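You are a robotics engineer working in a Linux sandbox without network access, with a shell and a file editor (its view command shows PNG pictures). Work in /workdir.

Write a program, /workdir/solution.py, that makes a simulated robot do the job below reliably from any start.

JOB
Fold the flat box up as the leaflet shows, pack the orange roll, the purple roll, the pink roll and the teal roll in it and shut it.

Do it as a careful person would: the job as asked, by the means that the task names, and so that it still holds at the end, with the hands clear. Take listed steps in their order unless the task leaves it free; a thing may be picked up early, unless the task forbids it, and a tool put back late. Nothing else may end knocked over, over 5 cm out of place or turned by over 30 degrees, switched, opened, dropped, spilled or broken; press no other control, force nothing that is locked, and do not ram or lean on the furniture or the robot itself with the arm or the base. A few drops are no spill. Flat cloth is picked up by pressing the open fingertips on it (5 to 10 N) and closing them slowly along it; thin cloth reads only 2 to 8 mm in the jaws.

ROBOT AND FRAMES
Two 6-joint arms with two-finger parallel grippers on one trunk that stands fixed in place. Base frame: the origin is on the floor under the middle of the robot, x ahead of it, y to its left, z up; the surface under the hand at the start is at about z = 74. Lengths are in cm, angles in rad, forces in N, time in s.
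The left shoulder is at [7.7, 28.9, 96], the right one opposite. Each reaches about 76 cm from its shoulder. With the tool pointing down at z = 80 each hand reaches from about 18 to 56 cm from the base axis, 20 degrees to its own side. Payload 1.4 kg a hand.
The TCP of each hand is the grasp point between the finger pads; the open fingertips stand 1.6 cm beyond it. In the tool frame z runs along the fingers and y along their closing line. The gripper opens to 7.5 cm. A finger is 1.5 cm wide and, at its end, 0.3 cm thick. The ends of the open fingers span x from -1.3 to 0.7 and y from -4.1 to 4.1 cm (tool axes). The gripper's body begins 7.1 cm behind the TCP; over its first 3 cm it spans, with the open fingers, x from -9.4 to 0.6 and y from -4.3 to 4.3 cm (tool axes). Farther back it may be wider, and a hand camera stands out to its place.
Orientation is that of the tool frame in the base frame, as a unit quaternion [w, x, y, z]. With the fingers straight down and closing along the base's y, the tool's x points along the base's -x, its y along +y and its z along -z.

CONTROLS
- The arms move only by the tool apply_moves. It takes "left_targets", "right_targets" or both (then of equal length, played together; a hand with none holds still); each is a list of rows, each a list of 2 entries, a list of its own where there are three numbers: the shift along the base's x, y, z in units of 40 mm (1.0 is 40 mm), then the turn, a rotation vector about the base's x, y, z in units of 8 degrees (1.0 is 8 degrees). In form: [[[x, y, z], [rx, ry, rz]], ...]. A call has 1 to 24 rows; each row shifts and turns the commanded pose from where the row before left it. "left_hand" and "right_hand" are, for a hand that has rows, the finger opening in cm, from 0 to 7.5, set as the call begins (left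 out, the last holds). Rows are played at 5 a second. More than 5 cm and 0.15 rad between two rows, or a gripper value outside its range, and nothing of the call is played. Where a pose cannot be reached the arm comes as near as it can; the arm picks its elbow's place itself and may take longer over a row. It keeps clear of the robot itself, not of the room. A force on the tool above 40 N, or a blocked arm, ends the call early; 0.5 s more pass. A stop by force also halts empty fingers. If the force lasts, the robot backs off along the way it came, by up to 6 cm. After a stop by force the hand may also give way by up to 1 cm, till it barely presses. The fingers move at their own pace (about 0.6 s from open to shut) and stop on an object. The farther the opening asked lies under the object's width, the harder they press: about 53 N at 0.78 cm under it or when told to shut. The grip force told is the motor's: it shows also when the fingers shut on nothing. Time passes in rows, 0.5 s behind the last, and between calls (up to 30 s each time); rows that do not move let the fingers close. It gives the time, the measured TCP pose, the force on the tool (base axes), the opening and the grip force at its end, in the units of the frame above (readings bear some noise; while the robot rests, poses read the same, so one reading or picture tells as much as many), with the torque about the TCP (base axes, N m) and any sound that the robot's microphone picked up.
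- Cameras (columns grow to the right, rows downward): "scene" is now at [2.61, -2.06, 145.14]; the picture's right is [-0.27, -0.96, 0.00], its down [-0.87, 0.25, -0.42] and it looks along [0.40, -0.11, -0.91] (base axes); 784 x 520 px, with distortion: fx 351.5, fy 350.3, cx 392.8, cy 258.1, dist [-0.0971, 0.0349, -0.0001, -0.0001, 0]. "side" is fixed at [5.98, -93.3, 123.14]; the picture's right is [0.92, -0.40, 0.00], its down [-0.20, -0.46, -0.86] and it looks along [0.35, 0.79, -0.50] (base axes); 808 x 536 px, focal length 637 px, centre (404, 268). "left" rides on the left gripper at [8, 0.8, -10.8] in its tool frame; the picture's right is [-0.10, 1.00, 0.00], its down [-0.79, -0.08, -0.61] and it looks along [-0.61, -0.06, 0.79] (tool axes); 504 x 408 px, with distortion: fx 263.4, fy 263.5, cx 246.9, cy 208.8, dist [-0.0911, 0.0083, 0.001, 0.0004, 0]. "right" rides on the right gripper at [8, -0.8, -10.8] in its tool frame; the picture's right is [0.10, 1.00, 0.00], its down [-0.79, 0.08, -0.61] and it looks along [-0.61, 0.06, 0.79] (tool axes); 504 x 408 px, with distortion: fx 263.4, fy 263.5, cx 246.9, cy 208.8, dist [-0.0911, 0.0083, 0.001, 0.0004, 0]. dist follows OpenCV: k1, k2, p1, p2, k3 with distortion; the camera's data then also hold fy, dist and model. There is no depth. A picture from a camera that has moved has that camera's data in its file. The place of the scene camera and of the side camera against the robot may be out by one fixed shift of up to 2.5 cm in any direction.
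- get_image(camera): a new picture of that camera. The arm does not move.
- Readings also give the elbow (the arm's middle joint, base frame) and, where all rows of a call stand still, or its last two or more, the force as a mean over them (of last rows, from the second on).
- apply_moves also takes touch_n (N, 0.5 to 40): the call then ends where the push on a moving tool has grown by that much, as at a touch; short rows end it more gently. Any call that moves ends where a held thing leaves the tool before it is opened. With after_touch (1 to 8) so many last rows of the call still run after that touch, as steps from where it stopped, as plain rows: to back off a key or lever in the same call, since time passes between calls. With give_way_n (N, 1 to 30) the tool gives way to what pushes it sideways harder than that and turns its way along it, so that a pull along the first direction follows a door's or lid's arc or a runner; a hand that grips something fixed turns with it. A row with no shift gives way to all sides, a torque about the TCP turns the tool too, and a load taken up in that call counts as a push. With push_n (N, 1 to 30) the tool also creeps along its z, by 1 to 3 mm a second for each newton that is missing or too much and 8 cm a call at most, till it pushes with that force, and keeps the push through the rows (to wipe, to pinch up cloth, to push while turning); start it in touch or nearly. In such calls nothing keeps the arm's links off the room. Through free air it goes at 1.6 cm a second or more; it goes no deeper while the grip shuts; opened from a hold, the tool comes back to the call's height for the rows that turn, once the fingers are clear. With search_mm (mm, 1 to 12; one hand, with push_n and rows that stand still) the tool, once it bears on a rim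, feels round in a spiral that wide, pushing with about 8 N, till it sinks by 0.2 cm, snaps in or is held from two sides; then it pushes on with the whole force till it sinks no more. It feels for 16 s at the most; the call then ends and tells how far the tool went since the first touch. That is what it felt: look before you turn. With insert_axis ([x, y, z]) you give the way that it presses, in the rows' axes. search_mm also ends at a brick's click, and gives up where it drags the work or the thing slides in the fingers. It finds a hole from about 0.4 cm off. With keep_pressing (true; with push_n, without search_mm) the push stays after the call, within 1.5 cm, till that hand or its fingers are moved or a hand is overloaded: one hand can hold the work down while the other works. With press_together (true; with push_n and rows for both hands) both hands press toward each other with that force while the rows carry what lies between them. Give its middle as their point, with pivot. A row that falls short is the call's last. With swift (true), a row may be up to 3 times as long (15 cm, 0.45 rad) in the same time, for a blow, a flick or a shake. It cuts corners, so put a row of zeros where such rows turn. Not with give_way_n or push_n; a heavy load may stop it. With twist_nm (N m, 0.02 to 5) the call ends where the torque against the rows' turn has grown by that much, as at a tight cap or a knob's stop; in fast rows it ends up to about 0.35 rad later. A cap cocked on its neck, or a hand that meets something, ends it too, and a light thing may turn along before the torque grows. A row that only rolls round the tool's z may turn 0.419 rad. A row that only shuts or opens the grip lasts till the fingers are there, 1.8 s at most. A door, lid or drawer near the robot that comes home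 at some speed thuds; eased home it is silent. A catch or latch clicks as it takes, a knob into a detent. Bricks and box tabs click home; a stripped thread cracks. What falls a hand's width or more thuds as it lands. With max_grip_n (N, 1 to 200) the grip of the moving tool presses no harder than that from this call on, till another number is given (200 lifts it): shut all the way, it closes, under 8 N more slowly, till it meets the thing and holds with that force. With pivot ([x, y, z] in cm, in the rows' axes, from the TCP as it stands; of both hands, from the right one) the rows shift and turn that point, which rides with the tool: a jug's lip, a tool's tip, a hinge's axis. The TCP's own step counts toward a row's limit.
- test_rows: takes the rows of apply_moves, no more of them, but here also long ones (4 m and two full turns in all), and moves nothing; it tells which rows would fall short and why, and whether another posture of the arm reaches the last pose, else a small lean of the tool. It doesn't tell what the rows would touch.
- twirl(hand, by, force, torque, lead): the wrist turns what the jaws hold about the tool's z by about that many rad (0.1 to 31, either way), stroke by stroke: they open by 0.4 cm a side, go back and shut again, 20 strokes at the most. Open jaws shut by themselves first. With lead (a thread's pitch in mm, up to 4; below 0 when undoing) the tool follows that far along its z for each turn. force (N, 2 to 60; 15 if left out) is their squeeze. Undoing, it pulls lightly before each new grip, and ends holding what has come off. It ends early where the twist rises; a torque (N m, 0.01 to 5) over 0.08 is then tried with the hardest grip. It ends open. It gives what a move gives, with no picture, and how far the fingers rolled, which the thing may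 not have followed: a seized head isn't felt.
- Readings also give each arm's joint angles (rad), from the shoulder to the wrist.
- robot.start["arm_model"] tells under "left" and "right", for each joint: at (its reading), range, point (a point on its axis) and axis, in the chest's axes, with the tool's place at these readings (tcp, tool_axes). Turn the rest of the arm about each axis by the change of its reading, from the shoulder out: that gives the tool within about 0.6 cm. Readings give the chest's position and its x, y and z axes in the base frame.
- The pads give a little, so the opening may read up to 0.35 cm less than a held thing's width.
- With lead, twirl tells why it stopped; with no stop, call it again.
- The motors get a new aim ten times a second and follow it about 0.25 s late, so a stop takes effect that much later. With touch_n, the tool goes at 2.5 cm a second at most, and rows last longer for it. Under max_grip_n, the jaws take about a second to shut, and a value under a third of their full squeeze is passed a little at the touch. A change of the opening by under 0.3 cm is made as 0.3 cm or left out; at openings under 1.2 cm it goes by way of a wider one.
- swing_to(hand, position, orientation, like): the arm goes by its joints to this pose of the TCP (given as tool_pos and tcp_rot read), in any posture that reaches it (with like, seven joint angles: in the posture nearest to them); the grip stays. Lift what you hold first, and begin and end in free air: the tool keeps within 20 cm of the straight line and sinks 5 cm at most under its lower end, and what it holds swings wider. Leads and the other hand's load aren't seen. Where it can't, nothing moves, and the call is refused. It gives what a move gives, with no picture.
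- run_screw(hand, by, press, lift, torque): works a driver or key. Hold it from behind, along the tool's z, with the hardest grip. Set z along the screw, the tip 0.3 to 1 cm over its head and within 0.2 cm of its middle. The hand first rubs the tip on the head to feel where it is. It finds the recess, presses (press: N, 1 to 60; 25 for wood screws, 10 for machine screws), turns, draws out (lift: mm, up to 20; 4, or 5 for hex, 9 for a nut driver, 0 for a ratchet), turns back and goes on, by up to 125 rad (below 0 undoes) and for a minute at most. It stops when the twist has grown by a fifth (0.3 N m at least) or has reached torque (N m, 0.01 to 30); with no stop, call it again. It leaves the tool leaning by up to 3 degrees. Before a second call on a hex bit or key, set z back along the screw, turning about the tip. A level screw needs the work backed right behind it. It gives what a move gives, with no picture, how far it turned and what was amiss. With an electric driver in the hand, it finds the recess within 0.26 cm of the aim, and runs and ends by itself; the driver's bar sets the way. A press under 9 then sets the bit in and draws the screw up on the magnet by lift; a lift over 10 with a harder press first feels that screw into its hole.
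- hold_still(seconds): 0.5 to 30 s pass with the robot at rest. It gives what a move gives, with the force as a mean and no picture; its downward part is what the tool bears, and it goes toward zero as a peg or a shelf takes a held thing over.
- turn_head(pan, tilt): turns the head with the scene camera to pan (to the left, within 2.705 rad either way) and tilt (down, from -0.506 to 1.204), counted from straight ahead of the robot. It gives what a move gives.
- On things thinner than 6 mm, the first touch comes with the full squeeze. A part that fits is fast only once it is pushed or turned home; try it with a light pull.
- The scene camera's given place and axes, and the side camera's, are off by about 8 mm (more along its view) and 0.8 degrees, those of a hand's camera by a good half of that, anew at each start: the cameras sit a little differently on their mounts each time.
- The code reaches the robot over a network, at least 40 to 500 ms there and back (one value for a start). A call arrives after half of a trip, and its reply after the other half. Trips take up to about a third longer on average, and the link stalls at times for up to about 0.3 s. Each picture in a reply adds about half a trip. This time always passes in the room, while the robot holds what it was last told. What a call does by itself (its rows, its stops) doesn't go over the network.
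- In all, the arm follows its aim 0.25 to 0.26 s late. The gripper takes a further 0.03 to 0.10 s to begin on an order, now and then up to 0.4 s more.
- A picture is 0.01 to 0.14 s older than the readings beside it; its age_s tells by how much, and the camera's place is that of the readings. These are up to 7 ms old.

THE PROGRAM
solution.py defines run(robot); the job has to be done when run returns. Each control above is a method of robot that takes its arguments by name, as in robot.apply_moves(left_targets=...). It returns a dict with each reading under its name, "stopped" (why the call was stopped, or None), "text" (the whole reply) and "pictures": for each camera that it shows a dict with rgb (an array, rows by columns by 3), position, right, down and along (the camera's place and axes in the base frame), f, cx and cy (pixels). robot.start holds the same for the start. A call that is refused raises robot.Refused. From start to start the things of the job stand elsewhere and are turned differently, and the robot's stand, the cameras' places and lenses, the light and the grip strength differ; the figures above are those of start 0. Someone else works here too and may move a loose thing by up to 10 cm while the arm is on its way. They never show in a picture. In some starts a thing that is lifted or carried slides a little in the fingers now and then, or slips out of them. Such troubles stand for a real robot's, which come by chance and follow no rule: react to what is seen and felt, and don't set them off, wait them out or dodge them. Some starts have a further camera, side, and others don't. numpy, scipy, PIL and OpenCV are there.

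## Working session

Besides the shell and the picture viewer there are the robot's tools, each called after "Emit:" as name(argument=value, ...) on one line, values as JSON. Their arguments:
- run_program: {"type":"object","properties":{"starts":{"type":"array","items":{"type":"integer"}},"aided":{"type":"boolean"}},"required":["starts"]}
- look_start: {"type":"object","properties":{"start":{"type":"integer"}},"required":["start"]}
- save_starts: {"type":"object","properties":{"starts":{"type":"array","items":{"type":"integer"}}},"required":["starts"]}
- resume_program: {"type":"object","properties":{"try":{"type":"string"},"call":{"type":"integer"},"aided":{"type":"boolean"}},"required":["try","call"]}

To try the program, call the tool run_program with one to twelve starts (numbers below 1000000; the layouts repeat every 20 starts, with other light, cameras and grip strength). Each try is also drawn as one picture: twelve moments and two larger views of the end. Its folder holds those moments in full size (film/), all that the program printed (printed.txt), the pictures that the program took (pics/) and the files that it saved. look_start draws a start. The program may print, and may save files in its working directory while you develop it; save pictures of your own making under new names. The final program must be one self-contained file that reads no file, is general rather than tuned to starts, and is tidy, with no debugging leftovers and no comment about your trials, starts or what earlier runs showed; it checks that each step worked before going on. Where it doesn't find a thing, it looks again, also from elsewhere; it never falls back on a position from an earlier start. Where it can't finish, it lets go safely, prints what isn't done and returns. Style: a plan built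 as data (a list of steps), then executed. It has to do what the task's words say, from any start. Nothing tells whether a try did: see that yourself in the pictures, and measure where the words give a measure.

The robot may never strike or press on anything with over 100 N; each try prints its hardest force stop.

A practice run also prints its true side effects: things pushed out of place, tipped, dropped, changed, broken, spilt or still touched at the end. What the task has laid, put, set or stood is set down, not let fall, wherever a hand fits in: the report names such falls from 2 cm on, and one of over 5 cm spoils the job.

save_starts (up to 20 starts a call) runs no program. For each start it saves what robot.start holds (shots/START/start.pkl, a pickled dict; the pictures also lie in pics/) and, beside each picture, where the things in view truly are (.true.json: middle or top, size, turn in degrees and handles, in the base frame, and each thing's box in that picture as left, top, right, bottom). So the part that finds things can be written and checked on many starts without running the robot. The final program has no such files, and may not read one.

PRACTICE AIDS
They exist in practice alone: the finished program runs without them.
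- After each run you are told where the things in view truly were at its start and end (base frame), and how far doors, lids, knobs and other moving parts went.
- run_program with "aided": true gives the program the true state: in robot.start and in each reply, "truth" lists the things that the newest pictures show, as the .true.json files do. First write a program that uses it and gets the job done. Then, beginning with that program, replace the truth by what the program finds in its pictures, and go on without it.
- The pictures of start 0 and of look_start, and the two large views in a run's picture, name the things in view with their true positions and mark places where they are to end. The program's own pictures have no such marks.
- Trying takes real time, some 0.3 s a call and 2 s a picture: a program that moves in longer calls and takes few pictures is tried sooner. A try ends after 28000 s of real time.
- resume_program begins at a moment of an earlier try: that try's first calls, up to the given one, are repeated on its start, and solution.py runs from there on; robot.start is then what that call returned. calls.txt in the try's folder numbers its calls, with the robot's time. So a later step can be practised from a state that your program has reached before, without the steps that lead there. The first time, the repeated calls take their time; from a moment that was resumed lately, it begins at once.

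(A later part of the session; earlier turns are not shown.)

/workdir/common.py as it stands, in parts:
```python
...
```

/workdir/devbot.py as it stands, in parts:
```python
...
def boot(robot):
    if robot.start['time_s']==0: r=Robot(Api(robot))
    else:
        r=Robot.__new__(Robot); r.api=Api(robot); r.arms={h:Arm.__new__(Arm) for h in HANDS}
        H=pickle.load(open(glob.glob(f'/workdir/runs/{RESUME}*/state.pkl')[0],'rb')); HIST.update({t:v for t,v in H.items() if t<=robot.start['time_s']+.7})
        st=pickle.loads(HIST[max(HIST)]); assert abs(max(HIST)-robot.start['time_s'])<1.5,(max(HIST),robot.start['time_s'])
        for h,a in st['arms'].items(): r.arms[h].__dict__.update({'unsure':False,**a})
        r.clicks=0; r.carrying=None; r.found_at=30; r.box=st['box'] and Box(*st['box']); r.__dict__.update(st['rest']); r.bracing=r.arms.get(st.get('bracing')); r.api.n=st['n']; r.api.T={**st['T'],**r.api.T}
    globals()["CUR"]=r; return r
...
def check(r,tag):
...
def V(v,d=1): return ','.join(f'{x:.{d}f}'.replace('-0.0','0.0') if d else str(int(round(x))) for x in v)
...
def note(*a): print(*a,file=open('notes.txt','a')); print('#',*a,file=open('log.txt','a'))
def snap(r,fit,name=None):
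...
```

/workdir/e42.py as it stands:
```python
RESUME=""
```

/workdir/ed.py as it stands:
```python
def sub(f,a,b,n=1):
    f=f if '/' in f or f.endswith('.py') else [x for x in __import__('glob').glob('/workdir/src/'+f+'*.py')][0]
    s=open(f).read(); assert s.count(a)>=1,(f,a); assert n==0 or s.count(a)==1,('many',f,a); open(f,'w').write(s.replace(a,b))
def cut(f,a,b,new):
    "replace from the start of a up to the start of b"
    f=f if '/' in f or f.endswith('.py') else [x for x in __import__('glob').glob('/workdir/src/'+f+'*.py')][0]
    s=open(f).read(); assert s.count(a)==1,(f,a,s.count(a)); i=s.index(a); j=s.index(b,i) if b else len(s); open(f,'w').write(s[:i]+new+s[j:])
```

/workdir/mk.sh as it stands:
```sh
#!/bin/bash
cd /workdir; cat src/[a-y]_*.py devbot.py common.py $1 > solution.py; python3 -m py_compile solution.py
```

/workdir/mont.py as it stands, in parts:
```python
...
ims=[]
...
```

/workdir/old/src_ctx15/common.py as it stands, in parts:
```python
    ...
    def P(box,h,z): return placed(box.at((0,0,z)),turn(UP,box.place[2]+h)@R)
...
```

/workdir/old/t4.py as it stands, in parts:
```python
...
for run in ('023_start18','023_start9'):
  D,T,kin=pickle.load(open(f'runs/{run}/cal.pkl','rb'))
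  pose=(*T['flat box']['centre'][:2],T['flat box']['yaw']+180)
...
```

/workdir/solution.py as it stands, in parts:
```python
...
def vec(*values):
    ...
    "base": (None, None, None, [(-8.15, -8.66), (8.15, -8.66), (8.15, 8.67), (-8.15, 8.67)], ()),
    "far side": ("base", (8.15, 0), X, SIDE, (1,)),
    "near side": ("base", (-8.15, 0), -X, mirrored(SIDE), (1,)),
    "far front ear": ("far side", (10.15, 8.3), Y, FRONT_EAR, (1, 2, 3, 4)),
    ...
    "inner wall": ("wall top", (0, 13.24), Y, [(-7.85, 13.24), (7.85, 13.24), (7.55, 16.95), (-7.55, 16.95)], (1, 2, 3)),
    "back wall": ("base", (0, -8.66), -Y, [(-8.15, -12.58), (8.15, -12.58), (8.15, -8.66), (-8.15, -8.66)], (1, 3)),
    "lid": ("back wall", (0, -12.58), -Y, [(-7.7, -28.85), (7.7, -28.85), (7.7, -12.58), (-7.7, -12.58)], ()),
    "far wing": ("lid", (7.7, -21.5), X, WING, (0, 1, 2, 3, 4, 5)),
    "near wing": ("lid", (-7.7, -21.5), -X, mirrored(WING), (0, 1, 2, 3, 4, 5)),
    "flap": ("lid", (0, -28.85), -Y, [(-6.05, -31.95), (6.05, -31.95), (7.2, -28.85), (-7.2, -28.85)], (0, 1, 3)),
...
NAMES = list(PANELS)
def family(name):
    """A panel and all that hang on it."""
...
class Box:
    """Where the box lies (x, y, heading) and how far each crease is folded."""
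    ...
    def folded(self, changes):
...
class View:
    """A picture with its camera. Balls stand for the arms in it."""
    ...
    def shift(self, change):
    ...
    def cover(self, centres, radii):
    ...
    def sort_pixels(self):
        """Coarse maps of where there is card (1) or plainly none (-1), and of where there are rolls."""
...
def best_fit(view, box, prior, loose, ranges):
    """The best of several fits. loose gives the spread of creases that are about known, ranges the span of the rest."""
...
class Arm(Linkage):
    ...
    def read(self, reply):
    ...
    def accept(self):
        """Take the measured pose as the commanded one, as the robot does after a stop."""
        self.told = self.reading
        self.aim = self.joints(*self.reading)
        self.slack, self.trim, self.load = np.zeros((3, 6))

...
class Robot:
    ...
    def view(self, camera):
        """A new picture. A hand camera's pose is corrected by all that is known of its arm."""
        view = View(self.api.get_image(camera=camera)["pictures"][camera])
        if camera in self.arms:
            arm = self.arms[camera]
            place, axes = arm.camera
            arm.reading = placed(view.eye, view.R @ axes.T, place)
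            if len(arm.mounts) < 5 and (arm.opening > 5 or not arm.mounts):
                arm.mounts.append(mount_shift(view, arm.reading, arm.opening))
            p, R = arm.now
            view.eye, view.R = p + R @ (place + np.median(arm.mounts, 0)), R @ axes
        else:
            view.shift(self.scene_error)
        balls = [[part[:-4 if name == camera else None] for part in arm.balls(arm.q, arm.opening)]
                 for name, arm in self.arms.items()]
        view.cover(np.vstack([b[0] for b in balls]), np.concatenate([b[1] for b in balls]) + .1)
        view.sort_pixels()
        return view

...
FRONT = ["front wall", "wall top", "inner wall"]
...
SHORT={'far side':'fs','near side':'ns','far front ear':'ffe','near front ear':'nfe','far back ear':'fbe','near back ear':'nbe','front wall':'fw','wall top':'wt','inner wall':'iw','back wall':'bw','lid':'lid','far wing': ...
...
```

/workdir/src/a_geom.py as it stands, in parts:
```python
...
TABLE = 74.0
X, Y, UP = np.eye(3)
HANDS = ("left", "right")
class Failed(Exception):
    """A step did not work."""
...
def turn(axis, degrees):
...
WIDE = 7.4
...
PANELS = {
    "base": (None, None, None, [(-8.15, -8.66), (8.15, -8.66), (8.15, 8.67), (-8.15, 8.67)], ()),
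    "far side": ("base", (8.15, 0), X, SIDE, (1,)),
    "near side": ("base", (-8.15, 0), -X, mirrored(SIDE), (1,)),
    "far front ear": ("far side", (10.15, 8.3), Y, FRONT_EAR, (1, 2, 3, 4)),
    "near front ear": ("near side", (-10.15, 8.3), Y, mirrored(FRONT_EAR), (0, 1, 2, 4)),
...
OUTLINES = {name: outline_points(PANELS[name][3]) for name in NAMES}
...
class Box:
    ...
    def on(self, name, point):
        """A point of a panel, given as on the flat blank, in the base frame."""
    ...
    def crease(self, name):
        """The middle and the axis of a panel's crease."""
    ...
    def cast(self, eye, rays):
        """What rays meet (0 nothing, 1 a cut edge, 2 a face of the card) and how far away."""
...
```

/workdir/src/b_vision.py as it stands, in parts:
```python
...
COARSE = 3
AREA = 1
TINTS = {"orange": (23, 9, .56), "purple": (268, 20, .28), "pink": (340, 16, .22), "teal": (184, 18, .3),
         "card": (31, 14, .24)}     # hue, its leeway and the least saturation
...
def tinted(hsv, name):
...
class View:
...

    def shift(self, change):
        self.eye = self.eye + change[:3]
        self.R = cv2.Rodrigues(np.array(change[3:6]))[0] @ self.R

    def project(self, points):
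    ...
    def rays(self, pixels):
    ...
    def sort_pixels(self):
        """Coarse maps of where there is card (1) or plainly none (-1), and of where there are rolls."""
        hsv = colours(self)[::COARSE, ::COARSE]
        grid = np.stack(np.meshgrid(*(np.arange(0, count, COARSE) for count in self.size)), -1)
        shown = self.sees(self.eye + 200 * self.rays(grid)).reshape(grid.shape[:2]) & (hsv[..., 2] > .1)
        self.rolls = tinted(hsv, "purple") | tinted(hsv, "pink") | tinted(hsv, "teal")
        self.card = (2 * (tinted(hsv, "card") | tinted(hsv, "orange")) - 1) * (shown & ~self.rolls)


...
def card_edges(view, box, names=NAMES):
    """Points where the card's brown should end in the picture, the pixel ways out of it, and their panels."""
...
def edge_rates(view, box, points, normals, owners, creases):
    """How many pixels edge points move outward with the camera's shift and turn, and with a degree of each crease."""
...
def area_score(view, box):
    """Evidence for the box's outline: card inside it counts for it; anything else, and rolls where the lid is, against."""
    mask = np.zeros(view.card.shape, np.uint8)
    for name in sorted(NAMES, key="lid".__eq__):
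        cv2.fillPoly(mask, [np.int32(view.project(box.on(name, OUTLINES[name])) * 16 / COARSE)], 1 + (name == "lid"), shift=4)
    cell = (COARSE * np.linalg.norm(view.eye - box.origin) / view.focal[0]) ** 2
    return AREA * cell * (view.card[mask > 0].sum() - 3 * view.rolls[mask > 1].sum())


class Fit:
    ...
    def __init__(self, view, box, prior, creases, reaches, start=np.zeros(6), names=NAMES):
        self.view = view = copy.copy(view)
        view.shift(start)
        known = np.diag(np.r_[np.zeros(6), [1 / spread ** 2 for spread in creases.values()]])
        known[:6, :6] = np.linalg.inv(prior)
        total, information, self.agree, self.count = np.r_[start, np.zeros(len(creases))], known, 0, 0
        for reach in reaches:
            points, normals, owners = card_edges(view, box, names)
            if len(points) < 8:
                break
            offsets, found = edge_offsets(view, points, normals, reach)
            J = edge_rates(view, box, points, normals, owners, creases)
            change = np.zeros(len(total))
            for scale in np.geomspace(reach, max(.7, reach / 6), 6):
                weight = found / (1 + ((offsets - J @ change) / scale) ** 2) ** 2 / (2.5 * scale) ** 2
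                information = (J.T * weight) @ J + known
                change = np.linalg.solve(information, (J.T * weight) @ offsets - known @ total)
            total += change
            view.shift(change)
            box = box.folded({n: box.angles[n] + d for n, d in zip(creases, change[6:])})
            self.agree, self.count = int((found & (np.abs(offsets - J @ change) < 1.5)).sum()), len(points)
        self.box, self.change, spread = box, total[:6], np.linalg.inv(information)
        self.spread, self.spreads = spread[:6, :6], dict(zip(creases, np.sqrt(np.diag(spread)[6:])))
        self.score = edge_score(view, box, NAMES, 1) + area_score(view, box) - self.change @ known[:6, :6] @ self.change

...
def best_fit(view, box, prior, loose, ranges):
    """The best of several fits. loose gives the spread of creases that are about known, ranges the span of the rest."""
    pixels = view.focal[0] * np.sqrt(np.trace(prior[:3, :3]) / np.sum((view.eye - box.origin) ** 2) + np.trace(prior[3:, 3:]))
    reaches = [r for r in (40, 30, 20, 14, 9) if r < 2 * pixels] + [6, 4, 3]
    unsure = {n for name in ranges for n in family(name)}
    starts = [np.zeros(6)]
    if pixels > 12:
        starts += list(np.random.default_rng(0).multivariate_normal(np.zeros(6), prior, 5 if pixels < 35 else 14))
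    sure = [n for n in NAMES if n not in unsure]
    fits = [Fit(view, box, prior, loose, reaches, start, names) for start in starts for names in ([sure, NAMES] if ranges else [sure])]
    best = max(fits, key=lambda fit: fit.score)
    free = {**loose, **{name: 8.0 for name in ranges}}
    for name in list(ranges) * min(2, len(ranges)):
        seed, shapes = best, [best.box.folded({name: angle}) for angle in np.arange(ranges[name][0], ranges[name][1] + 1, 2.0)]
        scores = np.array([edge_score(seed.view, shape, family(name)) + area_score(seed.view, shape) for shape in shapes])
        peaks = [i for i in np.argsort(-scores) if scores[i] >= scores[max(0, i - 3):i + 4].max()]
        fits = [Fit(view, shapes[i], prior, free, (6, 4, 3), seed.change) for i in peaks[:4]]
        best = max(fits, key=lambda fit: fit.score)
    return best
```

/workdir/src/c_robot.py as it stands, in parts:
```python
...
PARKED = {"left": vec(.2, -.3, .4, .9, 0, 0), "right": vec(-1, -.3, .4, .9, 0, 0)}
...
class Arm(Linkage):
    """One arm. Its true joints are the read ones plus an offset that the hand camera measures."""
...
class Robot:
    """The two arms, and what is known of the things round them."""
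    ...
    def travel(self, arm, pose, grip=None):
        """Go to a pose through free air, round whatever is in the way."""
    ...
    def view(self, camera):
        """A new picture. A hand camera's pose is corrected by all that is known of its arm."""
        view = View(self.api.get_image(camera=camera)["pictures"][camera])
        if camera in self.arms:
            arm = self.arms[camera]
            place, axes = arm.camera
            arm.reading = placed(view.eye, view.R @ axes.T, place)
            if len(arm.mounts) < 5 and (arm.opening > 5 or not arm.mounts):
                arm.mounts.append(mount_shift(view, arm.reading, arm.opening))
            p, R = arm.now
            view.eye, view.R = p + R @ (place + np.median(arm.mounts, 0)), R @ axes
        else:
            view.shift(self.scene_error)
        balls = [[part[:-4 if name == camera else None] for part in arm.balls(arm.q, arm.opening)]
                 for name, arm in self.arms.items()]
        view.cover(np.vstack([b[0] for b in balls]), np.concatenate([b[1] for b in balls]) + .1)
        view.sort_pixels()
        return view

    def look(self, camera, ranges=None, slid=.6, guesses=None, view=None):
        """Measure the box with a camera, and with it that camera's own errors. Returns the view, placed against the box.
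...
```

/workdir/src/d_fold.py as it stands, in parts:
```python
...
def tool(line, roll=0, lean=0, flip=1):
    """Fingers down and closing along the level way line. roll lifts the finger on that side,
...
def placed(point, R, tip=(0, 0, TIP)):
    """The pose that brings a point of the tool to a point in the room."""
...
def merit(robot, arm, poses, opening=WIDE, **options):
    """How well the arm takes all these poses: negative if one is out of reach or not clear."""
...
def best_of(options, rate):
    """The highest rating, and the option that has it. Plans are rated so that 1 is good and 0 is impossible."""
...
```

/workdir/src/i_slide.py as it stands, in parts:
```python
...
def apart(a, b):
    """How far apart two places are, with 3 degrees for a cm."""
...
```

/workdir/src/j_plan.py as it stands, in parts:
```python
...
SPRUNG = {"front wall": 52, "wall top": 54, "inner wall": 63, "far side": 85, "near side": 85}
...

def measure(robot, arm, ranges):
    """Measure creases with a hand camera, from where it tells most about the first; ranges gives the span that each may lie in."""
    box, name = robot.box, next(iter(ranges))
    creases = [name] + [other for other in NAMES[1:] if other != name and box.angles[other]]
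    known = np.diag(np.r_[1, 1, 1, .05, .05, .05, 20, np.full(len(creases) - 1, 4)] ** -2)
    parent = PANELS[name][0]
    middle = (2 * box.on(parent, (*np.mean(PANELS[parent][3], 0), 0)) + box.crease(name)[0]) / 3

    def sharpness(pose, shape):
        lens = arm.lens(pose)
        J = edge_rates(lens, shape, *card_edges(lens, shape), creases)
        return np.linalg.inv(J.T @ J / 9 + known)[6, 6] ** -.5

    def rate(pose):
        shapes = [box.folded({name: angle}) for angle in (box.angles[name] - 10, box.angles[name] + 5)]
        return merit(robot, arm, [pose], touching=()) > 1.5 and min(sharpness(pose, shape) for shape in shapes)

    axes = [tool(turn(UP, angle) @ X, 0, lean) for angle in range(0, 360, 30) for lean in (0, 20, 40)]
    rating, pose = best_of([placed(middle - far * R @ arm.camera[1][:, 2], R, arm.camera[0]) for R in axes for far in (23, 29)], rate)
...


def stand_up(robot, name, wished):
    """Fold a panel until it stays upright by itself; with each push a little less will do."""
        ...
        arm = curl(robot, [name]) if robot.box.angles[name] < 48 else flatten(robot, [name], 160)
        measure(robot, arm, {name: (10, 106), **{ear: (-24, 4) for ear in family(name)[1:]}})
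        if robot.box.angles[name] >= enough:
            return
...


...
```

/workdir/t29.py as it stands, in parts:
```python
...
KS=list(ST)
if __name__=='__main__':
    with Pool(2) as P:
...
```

```bash
cd /workdir && cat > t33.py <<'E'
import os,sys,re,glob,pickle,json
os.environ['OMP_NUM_THREADS']='1'; os.environ['OPENBLAS_NUM_THREADS']='1'
import solution as S
from solution import *
def load(run,n):
    D=f'runs/{run}/'
    calls=[int(l.split()[0]) for l in open(D+'calls.txt') if 'get_image' in l]
    pics=sorted([f for f in glob.glob(D+'pics/*.png') if not os.path.basename(f).startswith('000')],key=lambda f:int(os.path.basename(f).split('_')[0]))
    calls=calls[len(calls)-len(pics):]
    d,place,angles,true,fresh=pickle.load(open(D+f'look_{n:04d}.pkl','rb'))
    f=pics[calls.index(n)]; pic=json.load(open(f[:-3]+'json')); pic['rgb']=cv2.imread(f)[:,:,::-1]
    v=View(pic); v.eye,v.R=d['eye'],d['R']
    log=open(D+'log.txt').read().split('\n'); i=max(k for k,l in enumerate(log) if l[:1].isdigit() and int(l.split()[0])<n)
    l=next(l for l in log[i:] if l.startswith('# look')).split(); ch=np.r_[eval(l[4]),np.radians(eval(l[5]))]
    v.shift(-ch)
    if 'card' in d: v.balls=d['balls']
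    else: v.cover(*d['balls'])
    v.sort_pixels(); return v,Box(place,angles),true
def events(run,pat):
    step=None
    for l in open(f'runs/{run}/notes.txt'):
        if l.startswith('=='): step=int(l.split()[1])
        m=re.match(r'(\d+) '+pat,l)
        if m: yield step,int(m.group(1))
prior=np.diag(vec(.8,.8,.5,.012,.012,.02)**2)
def job(a):
    run,step,n,kind=a
    try: v,box,true=load(run,n)
    except Exception as e: return f'{run} {n} ERR {e!r}'
    out=f'{run[-7:]} {n} {kind}'
    for A in (0,1,2.5):
        S.AREA=A
        if kind=='measured':
            name={4:'far side',5:'near side',12:'far wing',13:'near wing'}[step]
            ranges={name:(10,106),**{e:(-24,4) for e in family(name)[1:]}}; b=box.folded({name:75})
        if kind=='tuck': ranges={"lid": (50, 92), "flap": (25, 100)}; b=box.folded({'lid':75,'flap':70})
        if kind in('rolled','pressed'):
            sc=[]
            for g in ((89,89,89),(52,56,62),(52,56,40),(54,38,8),(25,45,4)):
                b=box.folded({**dict(zip(FRONT,g)),'far side':87,'near side':87}); loose={k:3. for k in NAMES[1:] if b.angles[k]}
                sc.append(best_fit(v,b,prior*2,loose,{}).score)
            out+=(' true '+' '.join('%.0f'%true[k] for k in FRONT) if A==0 else '')+' |'+' '.join('%.0f'%(s-max(sc)) for s in sc); continue
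        loose={k:3. for k in NAMES[1:] if b.angles[k] and k not in ranges}
        f=best_fit(v,b,prior,loose,ranges); k=list(ranges)[0]
        if kind=='tuck':
            if A==0: out+=' true %.0f %.0f'%(true['back wall']+true['lid'],true['flap'])
            out+=' | %.0f %.0f'%(f.box.angles['back wall']+f.box.angles['lid'],f.box.angles['flap'])
        else:
            if A==0: out+=f' {SHORT[k]} %.0f'%true[k]
            out+=' %+.0f'%(f.box.angles[k]-true[k])+'!'*(not f.good)
    return out
if __name__=='__main__':
    from multiprocessing import Pool
    J=[(r[5:],s,n,k) for k in sys.argv[2:] for r in sorted(glob.glob('runs/'+sys.argv[1])) for s,n in events(r[5:],k)]
    R=Pool(os.cpu_count()).map(job,J); print(*R,sep='\n' if sys.argv[2]!='measured' else '; ')
E
nproc; time python3 t33.py '109_*' tuck rolled pressed; time python3 t33.py '109_*' measured | sed 's/ measured//g; s/_*start/s/g'
```

```text
2
start12 1193 tuck true 158 49 | 158 51 | 158 49 | 158 49
start12 1208 tuck true 177 88 | 177 60 | 177 60 | 177 60
start14 1167 tuck true 151 41 | 152 35 | 152 35 | 152 35
start14 1184 tuck true 150 59 | 146 55 | 146 56 | 146 55
start14 1198 tuck true 151 46 | 180 79 | 152 27 | 152 27
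start14 1249 tuck true 138 52 | 138 29 | 137 61 | 137 61
_start2 1664 tuck true 152 50 | 153 50 | 152 29 | 152 29
_start2 1680 tuck true 175 88 | 176 73 | 176 63 | 176 63
_start4 1334 tuck true 155 50 | 155 27 | 155 27 | 155 27
_start4 1350 tuck true 173 88 | 172 65 | 173 64 | 173 64
start12 689 rolled true 89 80 99 |0 -37 -46 -53 -53 |0 -78 -91 -136 -194 |0 -140 -157 -261 -405
_start2 682 rolled true 52 56 34 |-33 -18 0 -5 -11 |-76 -20 0 -12 -68 |-143 -23 0 -22 -154
_start2 733 rolled true 52 57 37 |-25 -4 0 -29 -37 |-73 -6 0 -37 -102 |-145 -10 0 -50 -198
_start2 830 rolled true 52 57 39 |-16 0 -0 -25 -37 |-69 -5 0 -34 -111 |-147 -14 0 -47 -223
_start2 876 rolled true 53 57 43 |-22 -0 0 -33 -38 |-65 -4 0 -38 -87 |-129 -10 0 -45 -159
_start2 943 rolled true 53 57 45 |-7 -4 0 -34 -37 |-28 -5 0 -38 -86 |-59 -6 0 -45 -159
_start2 1015 rolled true 53 57 47 |-16 0 -3 -33 -45 |-43 0 -5 -43 -92 |-82 0 -7 -58 -163
_start2 1066 rolled true 53 57 49 |-16 -1 0 -33 -31 |-57 0 -3 -39 -65 |-120 0 -10 -51 -118
_start2 1170 rolled true 89 80 99 |0 -36 -38 -33 -37 |0 -82 -90 -113 -184 |0 -146 -162 -226 -398
_start4 755 rolled true 89 79 100 |0 -12 -20 -44 -45 |-11 0 -8 -99 -197 |-46 0 -8 -188 -444
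_start6 678 rolled true 55 36 4 |-20 -11 -17 0 -24 |-58 -11 -21 0 -80 |-100 -13 -28 0 -163
_start6 729 rolled true 89 78 100 |0 -41 -37 -23 -26 |0 -89 -90 -8 -166 |-23 -184 -192 0 -400
_start9 737 rolled true 52 60 47 |-15 0 -9 -25 -38 |-38 0 -10 -34 -96 |-72 0 -12 -46 -182
_start9 781 rolled true 53 59 55 |-23 0 -20 -34 -45 |-67 0 -24 -42 -107 |-133 0 -30 -55 -199
_start9 830 rolled true 89 80 99 |0 -20 -24 -38 -50 |0 -4 -8 -31 -139 |-20 0 -5 -40 -292
start12 713 pressed true 89 90 89 |-4 -33 0 -42 -37 |-5 -35 0 -103 -105 |-8 -37 0 -194 -207
start14 721 pressed true 89 91 88 |-5 -34 0 -41 -38 |-4 -36 0 -97 -101 |-3 -39 0 -179 -197
_start2 780 pressed true 50 57 37 |-55 -38 0 -47 -48 |-60 -43 0 -76 -88 |-69 -49 0 -120 -149
_start2 899 pressed true 49 57 43 |-48 -33 0 -74 -75 |-57 -42 0 -114 -128 |-71 -55 0 -173 -208
_start2 966 pressed true 48 57 45 |-49 -32 0 -71 -72 |-55 -38 0 -104 -116 |-65 -45 0 -153 -182
_start2 1113 pressed true 46 57 49 |-42 -16 0 -57 -61 |-46 -16 0 -85 -105 |-51 -16 0 -127 -171
_start2 1220 pressed true 89 95 84 |-8 -63 0 -40 -39 |-11 -80 0 -97 -104 |-14 -104 0 -182 -201
_start4 778 pressed true 89 91 88 |-3 -58 0 -41 -37 |-4 -79 0 -102 -106 |-7 -111 0 -194 -211
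_start6 754 pressed true 89 90 89 |-4 -27 0 -41 -38 |-5 -29 0 -98 -105 |-7 -31 0 -183 -206
_start9 879 pressed true 89 94 85 |-3 -58 0 -40 -38 |-6 -82 0 -102 -110 |-11 -118 0 -193 -217
Still running in the background as job /tmp/bash_jobs.1000/c13cb39eb8a9 (pid 18474).
real	5m11.051s
user	8m46.108s
sys	0m17.399s
```

```bash
tail -1 /tmp/bash_jobs.1000/c13cb39eb8a9/stdout | sed -E 's/s([0-9]+) [0-9]+ /\1:/g'
```

```text
11:fs 74 -2 -2 -2; 11:fs 80 -2 -2 -2; 11:fs 82 -2 -2 -2; 11:ns 72 -3 -3 -3; 11:ns 82 -3 -3 -3; 11:ns 84 -17! -17! -17!; 12:fs 75 -2 -2 -2; 12:fs 83 -2 -2 -2; 12:fs 86 -2 -2 -2; 12:ns 67 -2 -2 -2; 12:ns 81 -2 -2 -2; 12:ns 86 -1 -1 -1; 12:fwg 72 -4 -4 -4; 12:fwg 88 -4 -4 -4; 12:nwg 67 -4 -4 +10; 12:nwg 85 -20 -2 -2; 14:fs 78 -1 -1 -1; 14:fs 84 -1 -1 -1; 14:fs 88 -5 -5 -5; 14:ns 26 -3 -3 -3; 14:ns 75 -1 -1 -1; 14:ns 84 -2 -2 -2; 14:fwg 74 -4 -4 -4; 14:fwg 91 -5 -4 -4; 14:nwg 70 +8 +8 +8; 14:nwg 85 -1 -1 -1; 14:nwg 93 -27 -2 -2; 2:fs 76 -3 -3 -3; 2:fs 83 -3 -3 -3; 2:fs 86 -2 -2 -2; 2:ns 69 -3 -3 -3; 2:ns 83 -1 -2 -2; 2:ns 85 -22! -22! -21!; 2:fwg 79 -4 -4 -4; 2:fwg 89 -5 -4 -4; 2:nwg 74 -13 -3 -3; 2:nwg 86 -2 -2 -2; 4:fs 74 -2 -2 -2; 4:fs 83 -2 -2 -2; 4:fs 85 -3 -3 -3; 4:ns 61 -2 -2 -3; 4:ns 80 -1! -1! +0!; 4:ns 85 -2 -2 -2; 4:fwg 74 -4 -4 -4; 4:fwg 90 -5 -4 -4; 4:nwg 68 +9 +9 +9; 4:nwg 79 -15 -1 -1; 4:nwg 89 -24 -2 +4; 6:fs 74 -1 -1 -1; 6:fs 83 -2 -2 -2; 6:fs 85 -2 -2 -2; 6:ns 67 -3 -3 -3; 6:ns 83 -2 -2 -2; 6:ns 86 +6 +6 +6; 6:fwg 73 -4 -4 -4; 6:fwg 92 -5 -5 -5; 6:nwg 71 -4 -4 -4; 6:nwg 87 -27 -2 -2; 6:nwg 94 -32 -2 -2; 6:nwg 94 -33 -2 -2; 6:nwg 95 -34 -3 -3; 6:nwg 97 -36 -2 -2; 6:nwg 97 -36 -2 -2; 6:nwg 98 -36 -2 -2; 6:nwg 98 -37 -2 -2; 6:nwg 98 -35 -2 -2; 6:nwg 98 -36 -2 -2; 6:nwg 98 -37 -2 -2; 6:nwg 99 -37 -2 -2; 6:nwg 99 -37 -2 -2; 6:nwg 99 -37 -2 -2; 6:nwg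 99 -37 -2 -2; 6:nwg 100 -38 -2 -2; 6:nwg 100 -37 -2 -2; 6:nwg 100 -29 +4 +4; 6:nwg 100 -38 -1 -2; 6:nwg 100 -29 -1 -1; 6:nwg 73 -21! -21! -19!; 6:nwg 94 -31 -2 -2; 6:nwg 95 -32 -2 -2; 6:nwg 97 -33 -2 -2; 8:fs 74 -3 -2 -3; 8:fs 83 -3 -3 -3; 8:fs 86 -2 -2 -2; 8:ns 73 -3 -3 -3; 8:ns 83 -2 -2 -2; 8:ns 85 +12! +12! +12!; 9:fs 68 -3 -3 -3; 9:fs 82 -5 -5 -5; 9:ns 51 +5 +30! +30!; 9:ns 79 -2 -2 -2; 9:ns 84 -2 -2 -2; 9:fwg 75 -4 -4 -4; 9:fwg 89 -5 -4 -4; 9:nwg 68 -4 -4 -4; 9:nwg 94 -24 -24 -24
```

```bash
cd /workdir && cat > t34.py <<'E'
from t33 import *
S.AREA=1.5
os.system('rm -f /tmp/w/*')
for run,step,i in (('109_start11',5,-1),('109_start2',5,-1),('109_start8',5,-1),('109_start9',5,0),('109_start9',13,-1),('109_start4',13,0)):
    n=[n for s,n in events(run,'measured') if s==step][i]
    v,box,true=load(run,n); name={5:'near side',13:'near wing'}[step]
    ranges={name:(10,106),**{e:(-24,4) for e in family(name)[1:]}}; b=box.folded({name:75})
    loose={k:3. for k in NAMES[1:] if b.angles[k] and k not in ranges}
    f=best_fit(v,b,prior,loose,ranges); print(run,n,true[name],box.angles[name],f.box.angles[name],f.agree,f.count,f.score,f.change[:3])
    f2=best_fit(v,box.folded({name:true[name]}),prior,loose,ranges); print('   ',f2.box.angles[name],f2.agree,f2.count,f2.score,f2.change[:3])
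    r=type('R',(),{})(); r.api=type('A',(),{'n':n})(); os.chdir('/tmp/w'); snap(r,f); os.chdir('/workdir')
E
python3 t34.py; python3 mont.py '/tmp/w/*.jpg' 3 - 0.8
```

```text
109_start11 423 84.2 81.6557373170286 67.57384257441913 75 234 420.76340334240666 [-1.43  0.41 -0.11]
    81.72884356512269 140 211 537.2476200714252 [-2.63  0.16  0.01]
109_start2 366 85.4 83.82121794544119 64.0256783779024 105 277 523.3124679709946 [-1.39  0.24  0.03]
    84.50346462785754 208 260 635.8297455372807 [-2.4  -0.15  0.12]
109_start8 443 85.4 82.88553000638717 97.28641132411119 104 266 481.53237789873805 [-1.11  0.03  0.26]
    83.40923218713019 187 269 621.094772965332 [-2.07 -0.18  0.13]
109_start9 364 51.4 48.85804688627662 81.79422299108337 105 263 629.9573512252434 [ 0.18 -0.2  -0.02]
    50.76290082609912 98 139 670.5251596885254 [-0.76 -0.28  0.16]
109_start9 1193 94.1 62.40026683513165 70.16507481924526 113 210 563.5808567452729 [-1.68  0.09 -0.  ]
    70.16507481982887 113 210 563.5808567458092 [-1.68  0.09 -0.  ]
109_start4 1054 68.1 79.43594903709311 77.19511436271253 237 343 1081.6877995117306 [0.72 0.23 0.19]
    77.19511436271253 237 343 1081.6877995117306 [0.72 0.23 0.19]
```

View /workdir/v/m.png

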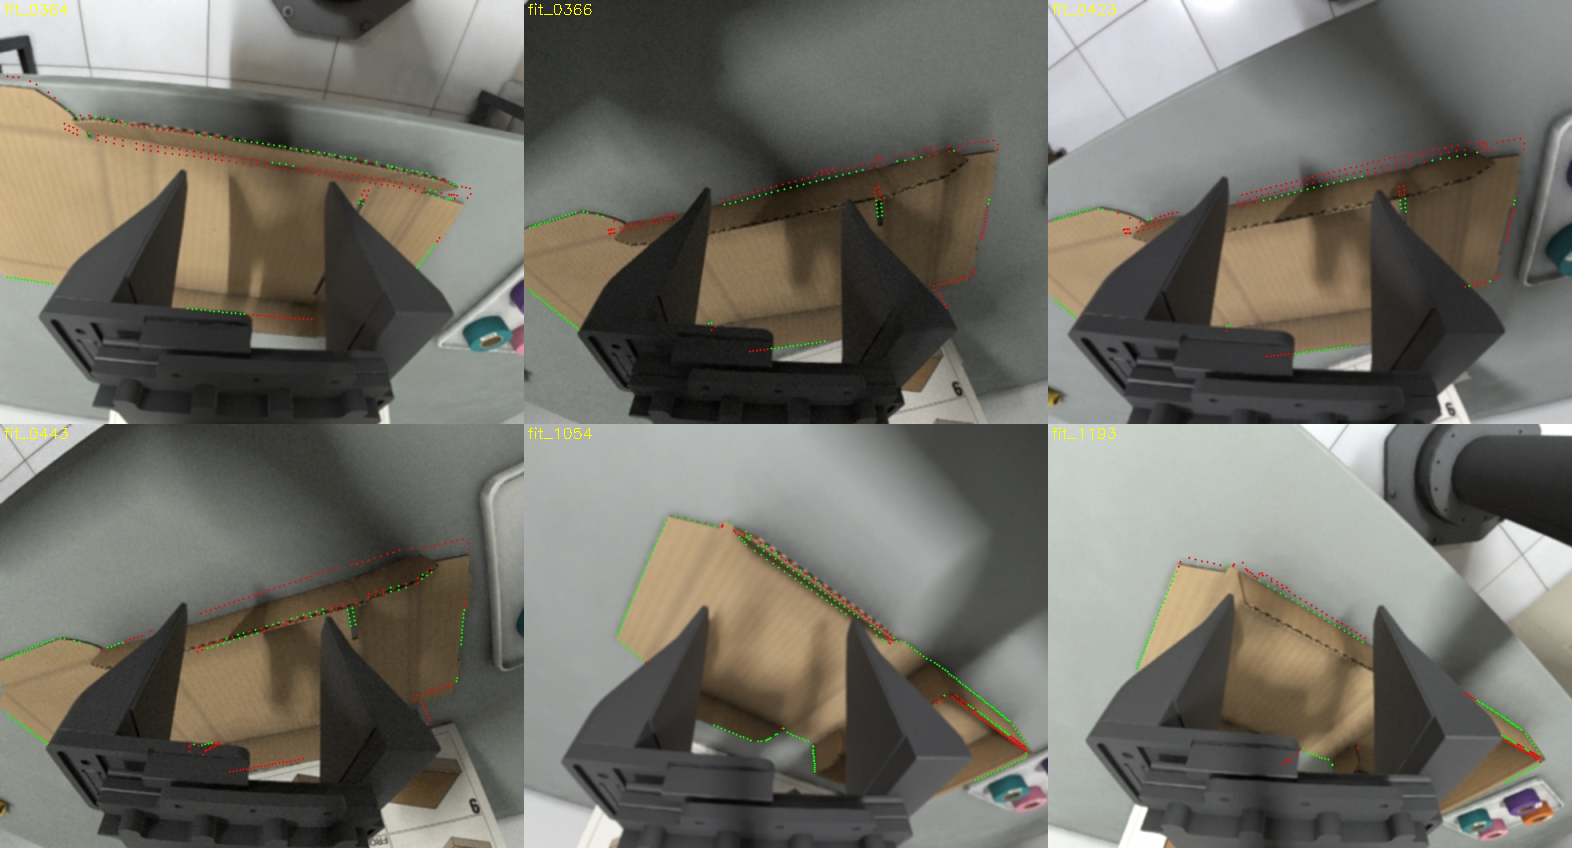

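```bash
cd /workdir && cat > /tmp/p.py <<'E'
import sys; sys.path.insert(0,'/workdir')
from ed import *
sub('b_vision','''    cell = (COARSE * np.linalg.norm(view.eye - box.origin) / view.focal[0]) ** 2
    return AREA * cell * (''','''    return view.cell * (''')
sub('b_vision','AREA = 1\n','')
sub('b_vision','''        self.rolls = tinted(hsv, "purple")''','''        self.cell = 2 * (COARSE * (self.eye[2] - TABLE) / self.focal[0]) ** 2
        self.rolls = tinted(hsv, "purple")''')
sub('b_vision','''        starts += list(np.random.default_rng(0).multivariate_normal(np.zeros(6), prior, 5 if pixels < 35 else 14))
''','''        draws = np.random.default_rng(0).multivariate_normal(np.zeros(6), prior, 100)
        starts += sorted(draws, key=lambda draw: -area_score(view.shifted(draw), box))[:4 if pixels < 35 else 8]
''')
sub('b_vision','''    def shift(self, change):
        self.eye = self.eye + change[:3]
        self.R = cv2.Rodrigues(np.array(change[3:6]))[0] @ self.R
''','''    def shifted(self, change):
        view = copy.copy(self)
        view.eye, view.R = self.eye + change[:3], cv2.Rodrigues(np.array(change[3:6]))[0] @ self.R
        return view
''')
sub('b_vision','''        self.view = view = copy.copy(view)
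        view.shift(start)
''','''        view = view.shifted(start)
''')
sub('b_vision','            view.shift(change)\n','            view = view.shifted(change)\n')
sub('b_vision','''        self.box, self.change, spread = box, total[:6], np.linalg.inv(information)
        self.spread, self.spreads = spread[:6, :6], dict(zip(creases, np.sqrt(np.diag(spread)[6:])))
''','''        self.view, self.box, self.change, self.spread = view, box, total[:6], np.linalg.inv(information)[:6, :6]
''')
sub('c_robot','            view.shift(self.scene_error)','            view = view.shifted(self.scene_error)')
cut('j_plan','def measure(','def stand_up','''def vantage(robot, arm, name, shapes):
    """How sharply, and from which pose, a hand camera tells a crease's angle best, by edges that stand against the table."""
    box, parent = robot.box, PANELS[name][0]
    creases = [name] + [other for other in NAMES[1:] if other != name and box.angles[other]]
    known = np.diag(np.r_[1, 1, 1, .05, .05, .05, 20, np.full(len(creases) - 1, 4)] ** -2)
    middle = (2 * box.on(parent, OUTLINES[parent].mean(0)) + box.crease(name)[0]) / 3

    def sharpness(pose, shape):
        lens = arm.lens(pose)
        points, normals, owners = card_edges(lens, shape)
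        if len(points) < 40:
            return 0
        bare = shape.cast(lens.eye, lens.rays(lens.project(points) + 7 * normals))[0] == 0
        J = edge_rates(lens, shape, points[bare], normals[bare], owners[bare], creases)
        return np.linalg.inv(J.T @ J / 9 + known)[6, 6] ** -.5

    def rate(pose):
        return merit(robot, arm, [pose], touching=()) > 1.5 and min(sharpness(pose, shape) for shape in shapes)

    axes = [tool(turn(UP, angle) @ X, 0, lean) for angle in range(0, 360, 30) for lean in (-20, 0, 20, 40)]
    return best_of([placed(middle - far * R @ arm.camera[1][:, 2], R, arm.camera[0]) for R in axes for far in (23, 29)], rate)


def face(robot, arm, name, shapes):
    """Take a hand camera to where it tells these shapes of the box apart."""
    rating, pose = vantage(robot, arm, name, shapes)
    note(f"vantage {rating:.1f}")
    if not rating:
        raise Failed(f"no view of the {name}")
    robot.travel(arm, pose, WIDE)


''')
sub('j_plan','''        measure(robot, arm, {name: (10, 106), **{ear: (-24, 4) for ear in family(name)[1:]}})
''','''        face(robot, arm, name, [robot.box.folded({name: robot.box.angles[name] + off}) for off in (-10, 8)])
        robot.look(arm.name, {name: (10, 106), **{ear: (-24, 4) for ear in family(name)[1:]}}, 1.5)
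        check(robot, "measured")
''')
sub('/workdir/t33.py','v.shift(-ch)','v=v.shifted(-ch)')
E
python3 /tmp/p.py; ./mk.sh e42.py; grep -n "spreads\|\.shift(" src/*.py devbot.py common.py; cat t29.py | head -30
```

```text
src/i_slide.py:97:    """The free place that suits these needs best, if one is better than floor. The search spreads from a wished place."""
"stage places for each layout, no physics"
from t27 import *
import t25,dw
LEAF={0:(60.5,-21,-6),1:(64.5,-30.5,14),2:(60,-29.5,14),3:(67.5,-12,10),4:(59,-20,0),5:(52.5,-15,14),6:(58.5,-25.5,2),7:(55,-24.5,-2),8:(60,-30,4),9:(64,-18,8)}
def layout(i):
    _,v,T=next(t25.shots([i])); st=pickle.load(open(f'shots/{i}/start.pkl','rb')); r=Robot(types.SimpleNamespace(start=st)); tb=T['flat box']
    r.box=Box((*tb['centre'][:2],(tb['yaw']+360)%360-180))
    r.rolls={n[:-5]:vec(*t['centre'][:2]) for n,t in T.items() if n.endswith(' roll')}; r.tray=list(r.rolls.values())
    if i in LEAF: r.leaflet=vec(*LEAF[i][:2],74),-turn(UP,LEAF[i][2])@X
    else:
        r.leaflet=find_leaflet(v); d=find_box(v).place-r.box.place; r.leaflet=r.leaflet[0]-vec(*d[:2],0),r.leaflet[1]
    return r
END={'far':{'far side':83},'near':S,'ears':E,'lift':{'wall top':9,'inner wall':8},'front':F,'fwing':{'far wing':93},'nwing':W,'back':{},'lid':{}}
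ST['lid']=ST['lid']+[(ST['lid'][0][0],plan_carry,c) for c in SPOTS]
WISH={'far':(38.5,-17,-7),'near':(38.5,-17,-7),'ears':(38.5,-17,-7),'lift':(38.5,-15,-10),'front':(37,-14,-12),'fwing':(39,-12,0),'nwing':(39,-12,0),'back':(37,-12,0),'lid':(35,-12,0)}
def g(i):
    r=layout(i); out=f'{i} {r.box.place.round()} rolls{len(r.rolls)} tray{np.mean(r.tray,0).round()} leaf{r.leaflet[0][:2].round()} room{table_room(r,r.box):.1f}:'
    for k in KS:
        t=time.time(); v=suitability(r,r.box.place,ST[k])
        if v<.85:
            b,p=best_place(r,ST[k],WISH[k],max(v,0)*1.2)
            if p is not None:
                h=sliding_holds(r,p,abs(p[2]-r.box.place[2])>4)
                r.box=Box(p,r.box.angles); out+=f' >({p[0]:.0f},{p[1]:.0f},{p[2]:.0f}){"" if h else "NOHOLD"}'; v=b
        out+=f' {k}'+('' if v>=1 else f'={v:.1f}')+(f'[{time.time()-t:.0f}s]' if time.time()-t>20 else ''); r.box=r.box.folded(END[k])
    return out
KS=list(ST)
if __name__=='__main__':
    with Pool(2) as P:
        for o in P.imap(g,eval(sys.argv[1])): print(o,flush=True)
```

```bash
cd /workdir && cat > /tmp/p.py <<'E'
import sys; sys.path.insert(0,'/workdir')
from ed import *
sub('/workdir/devbot.py',"r.arms[h].__dict__.update({'unsure':False,**a})","r.arms[h].__dict__.update({'unsure':False,'first_view':View(pickle.load(open('/workdir/shots/0/start.pkl','rb'))['pictures'][h]),**a})")
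E
python3 /tmp/p.py; ./mk.sh e42.py; cat > t35.py <<'E'
from t33 import *
import time
def state(run,step):
    H=pickle.load(open(f'runs/{run}/state.pkl','rb')); st=next(s for s in map(pickle.loads,H.values()) if s['rest']['step']==step)
    r=Robot.__new__(Robot); r.arms={h:Arm.__new__(Arm) for h in HANDS}; P=pickle.load(open('shots/0/start.pkl','rb'))['pictures']
    for h,a in st['arms'].items(): r.arms[h].__dict__.update({'first_view':View(P[h]),**a})
    r.carrying=None; r.box=Box(*st['box']); r.__dict__.update(st['rest']); r.bracing=r.arms.get(st.get('bracing')); return r
def parkall(r):
    for h,a in r.arms.items(): a.aim=PARKED[h]-a.offset
if __name__=='__main__':
  for run in ('109_start12','109_start2'):
    for step,name in ((5,'far side'),(6,'near side'),(12,'front wall'),(13,'far wing'),(14,'near wing')):
        r=state(run,step); parkall(r); out=f'{run} {name} {r.box.place.round()}'
        for ang in (70,85):
          for h in HANDS:
            t=time.time(); shapes=[r.box.folded({name:ang+o}) for o in (-10,8)]
            if name=='front wall': shapes=[r.box,r.box.folded(SPRUNG)]
            k,p=vantage(r,r.arms[h],name,shapes); e=r.arms[h].lens(p).eye
            out+=f' | {h[0]}{ang} {k:.1f} {V((e-r.box.origin)@r.box.R,0)}'
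        print(out,f'{time.time()-t:.1f}s')
E
python3 t35.py
```

```text
109_start12 far side [ 34. -32.   6.] | l70 0.0 6,19,12 | r70 0.6 1,0,23 | l85 0.0 6,19,12 | r85 0.7 -1,6,22 2.4s
109_start12 near side [ 43. -23. -12.] | l70 0.5 -6,24,16 | r70 1.0 -8,4,22 | l85 0.5 -6,24,16 | r85 0.7 -3,-2,23 2.1s
109_start12 front wall [ 35. -20. -14.] | l70 0.3 -24,-1,16 | r70 0.4 0,5,29 | l85 0.3 -24,-1,16 | r85 0.4 0,5,29 2.3s
109_start12 far wing [ 34. -20. -16.] | l70 0.0 -1,-2,12 | r70 0.5 4,-21,23 | l85 0.0 -1,-2,12 | r85 0.6 4,-21,23 1.9s
109_start12 near wing [ 40. -13.  -1.] | l70 0.0 -1,-2,12 | r70 0.7 -9,-19,22 | l85 0.0 -1,-2,12 | r85 0.7 -8,-26,22 2.0s
109_start2 far side [ 33. -15.   2.] | l70 0.5 2,2,23 | r70 0.7 3,2,23 | l85 0.7 5,24,16 | r85 0.8 3,2,23 2.3s
109_start2 near side [ 40. -17.  -9.] | l70 0.4 -5,24,16 | r70 1.0 -10,1,22 | l85 0.5 -5,24,16 | r85 0.6 -3,-2,23 2.4s
109_start2 front wall [ 41. -12. -12.] | l70 0.3 -1,5,29 | r70 0.4 1,5,29 | l85 0.3 -1,5,29 | r85 0.4 1,5,29 2.1s
109_start2 far wing [ 40. -12. -14.] | l70 0.0 -1,-2,12 | r70 0.5 7,-34,18 | l85 0.0 -1,-2,12 | r85 0.5 7,-34,18 2.1s
109_start2 near wing [ 40. -12. -12.] | l70 0.1 -18,-2,16 | r70 0.7 -10,-20,22 | l85 0.1 -18,-2,16 | r85 0.6 -7,-27,22 1.9s
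```

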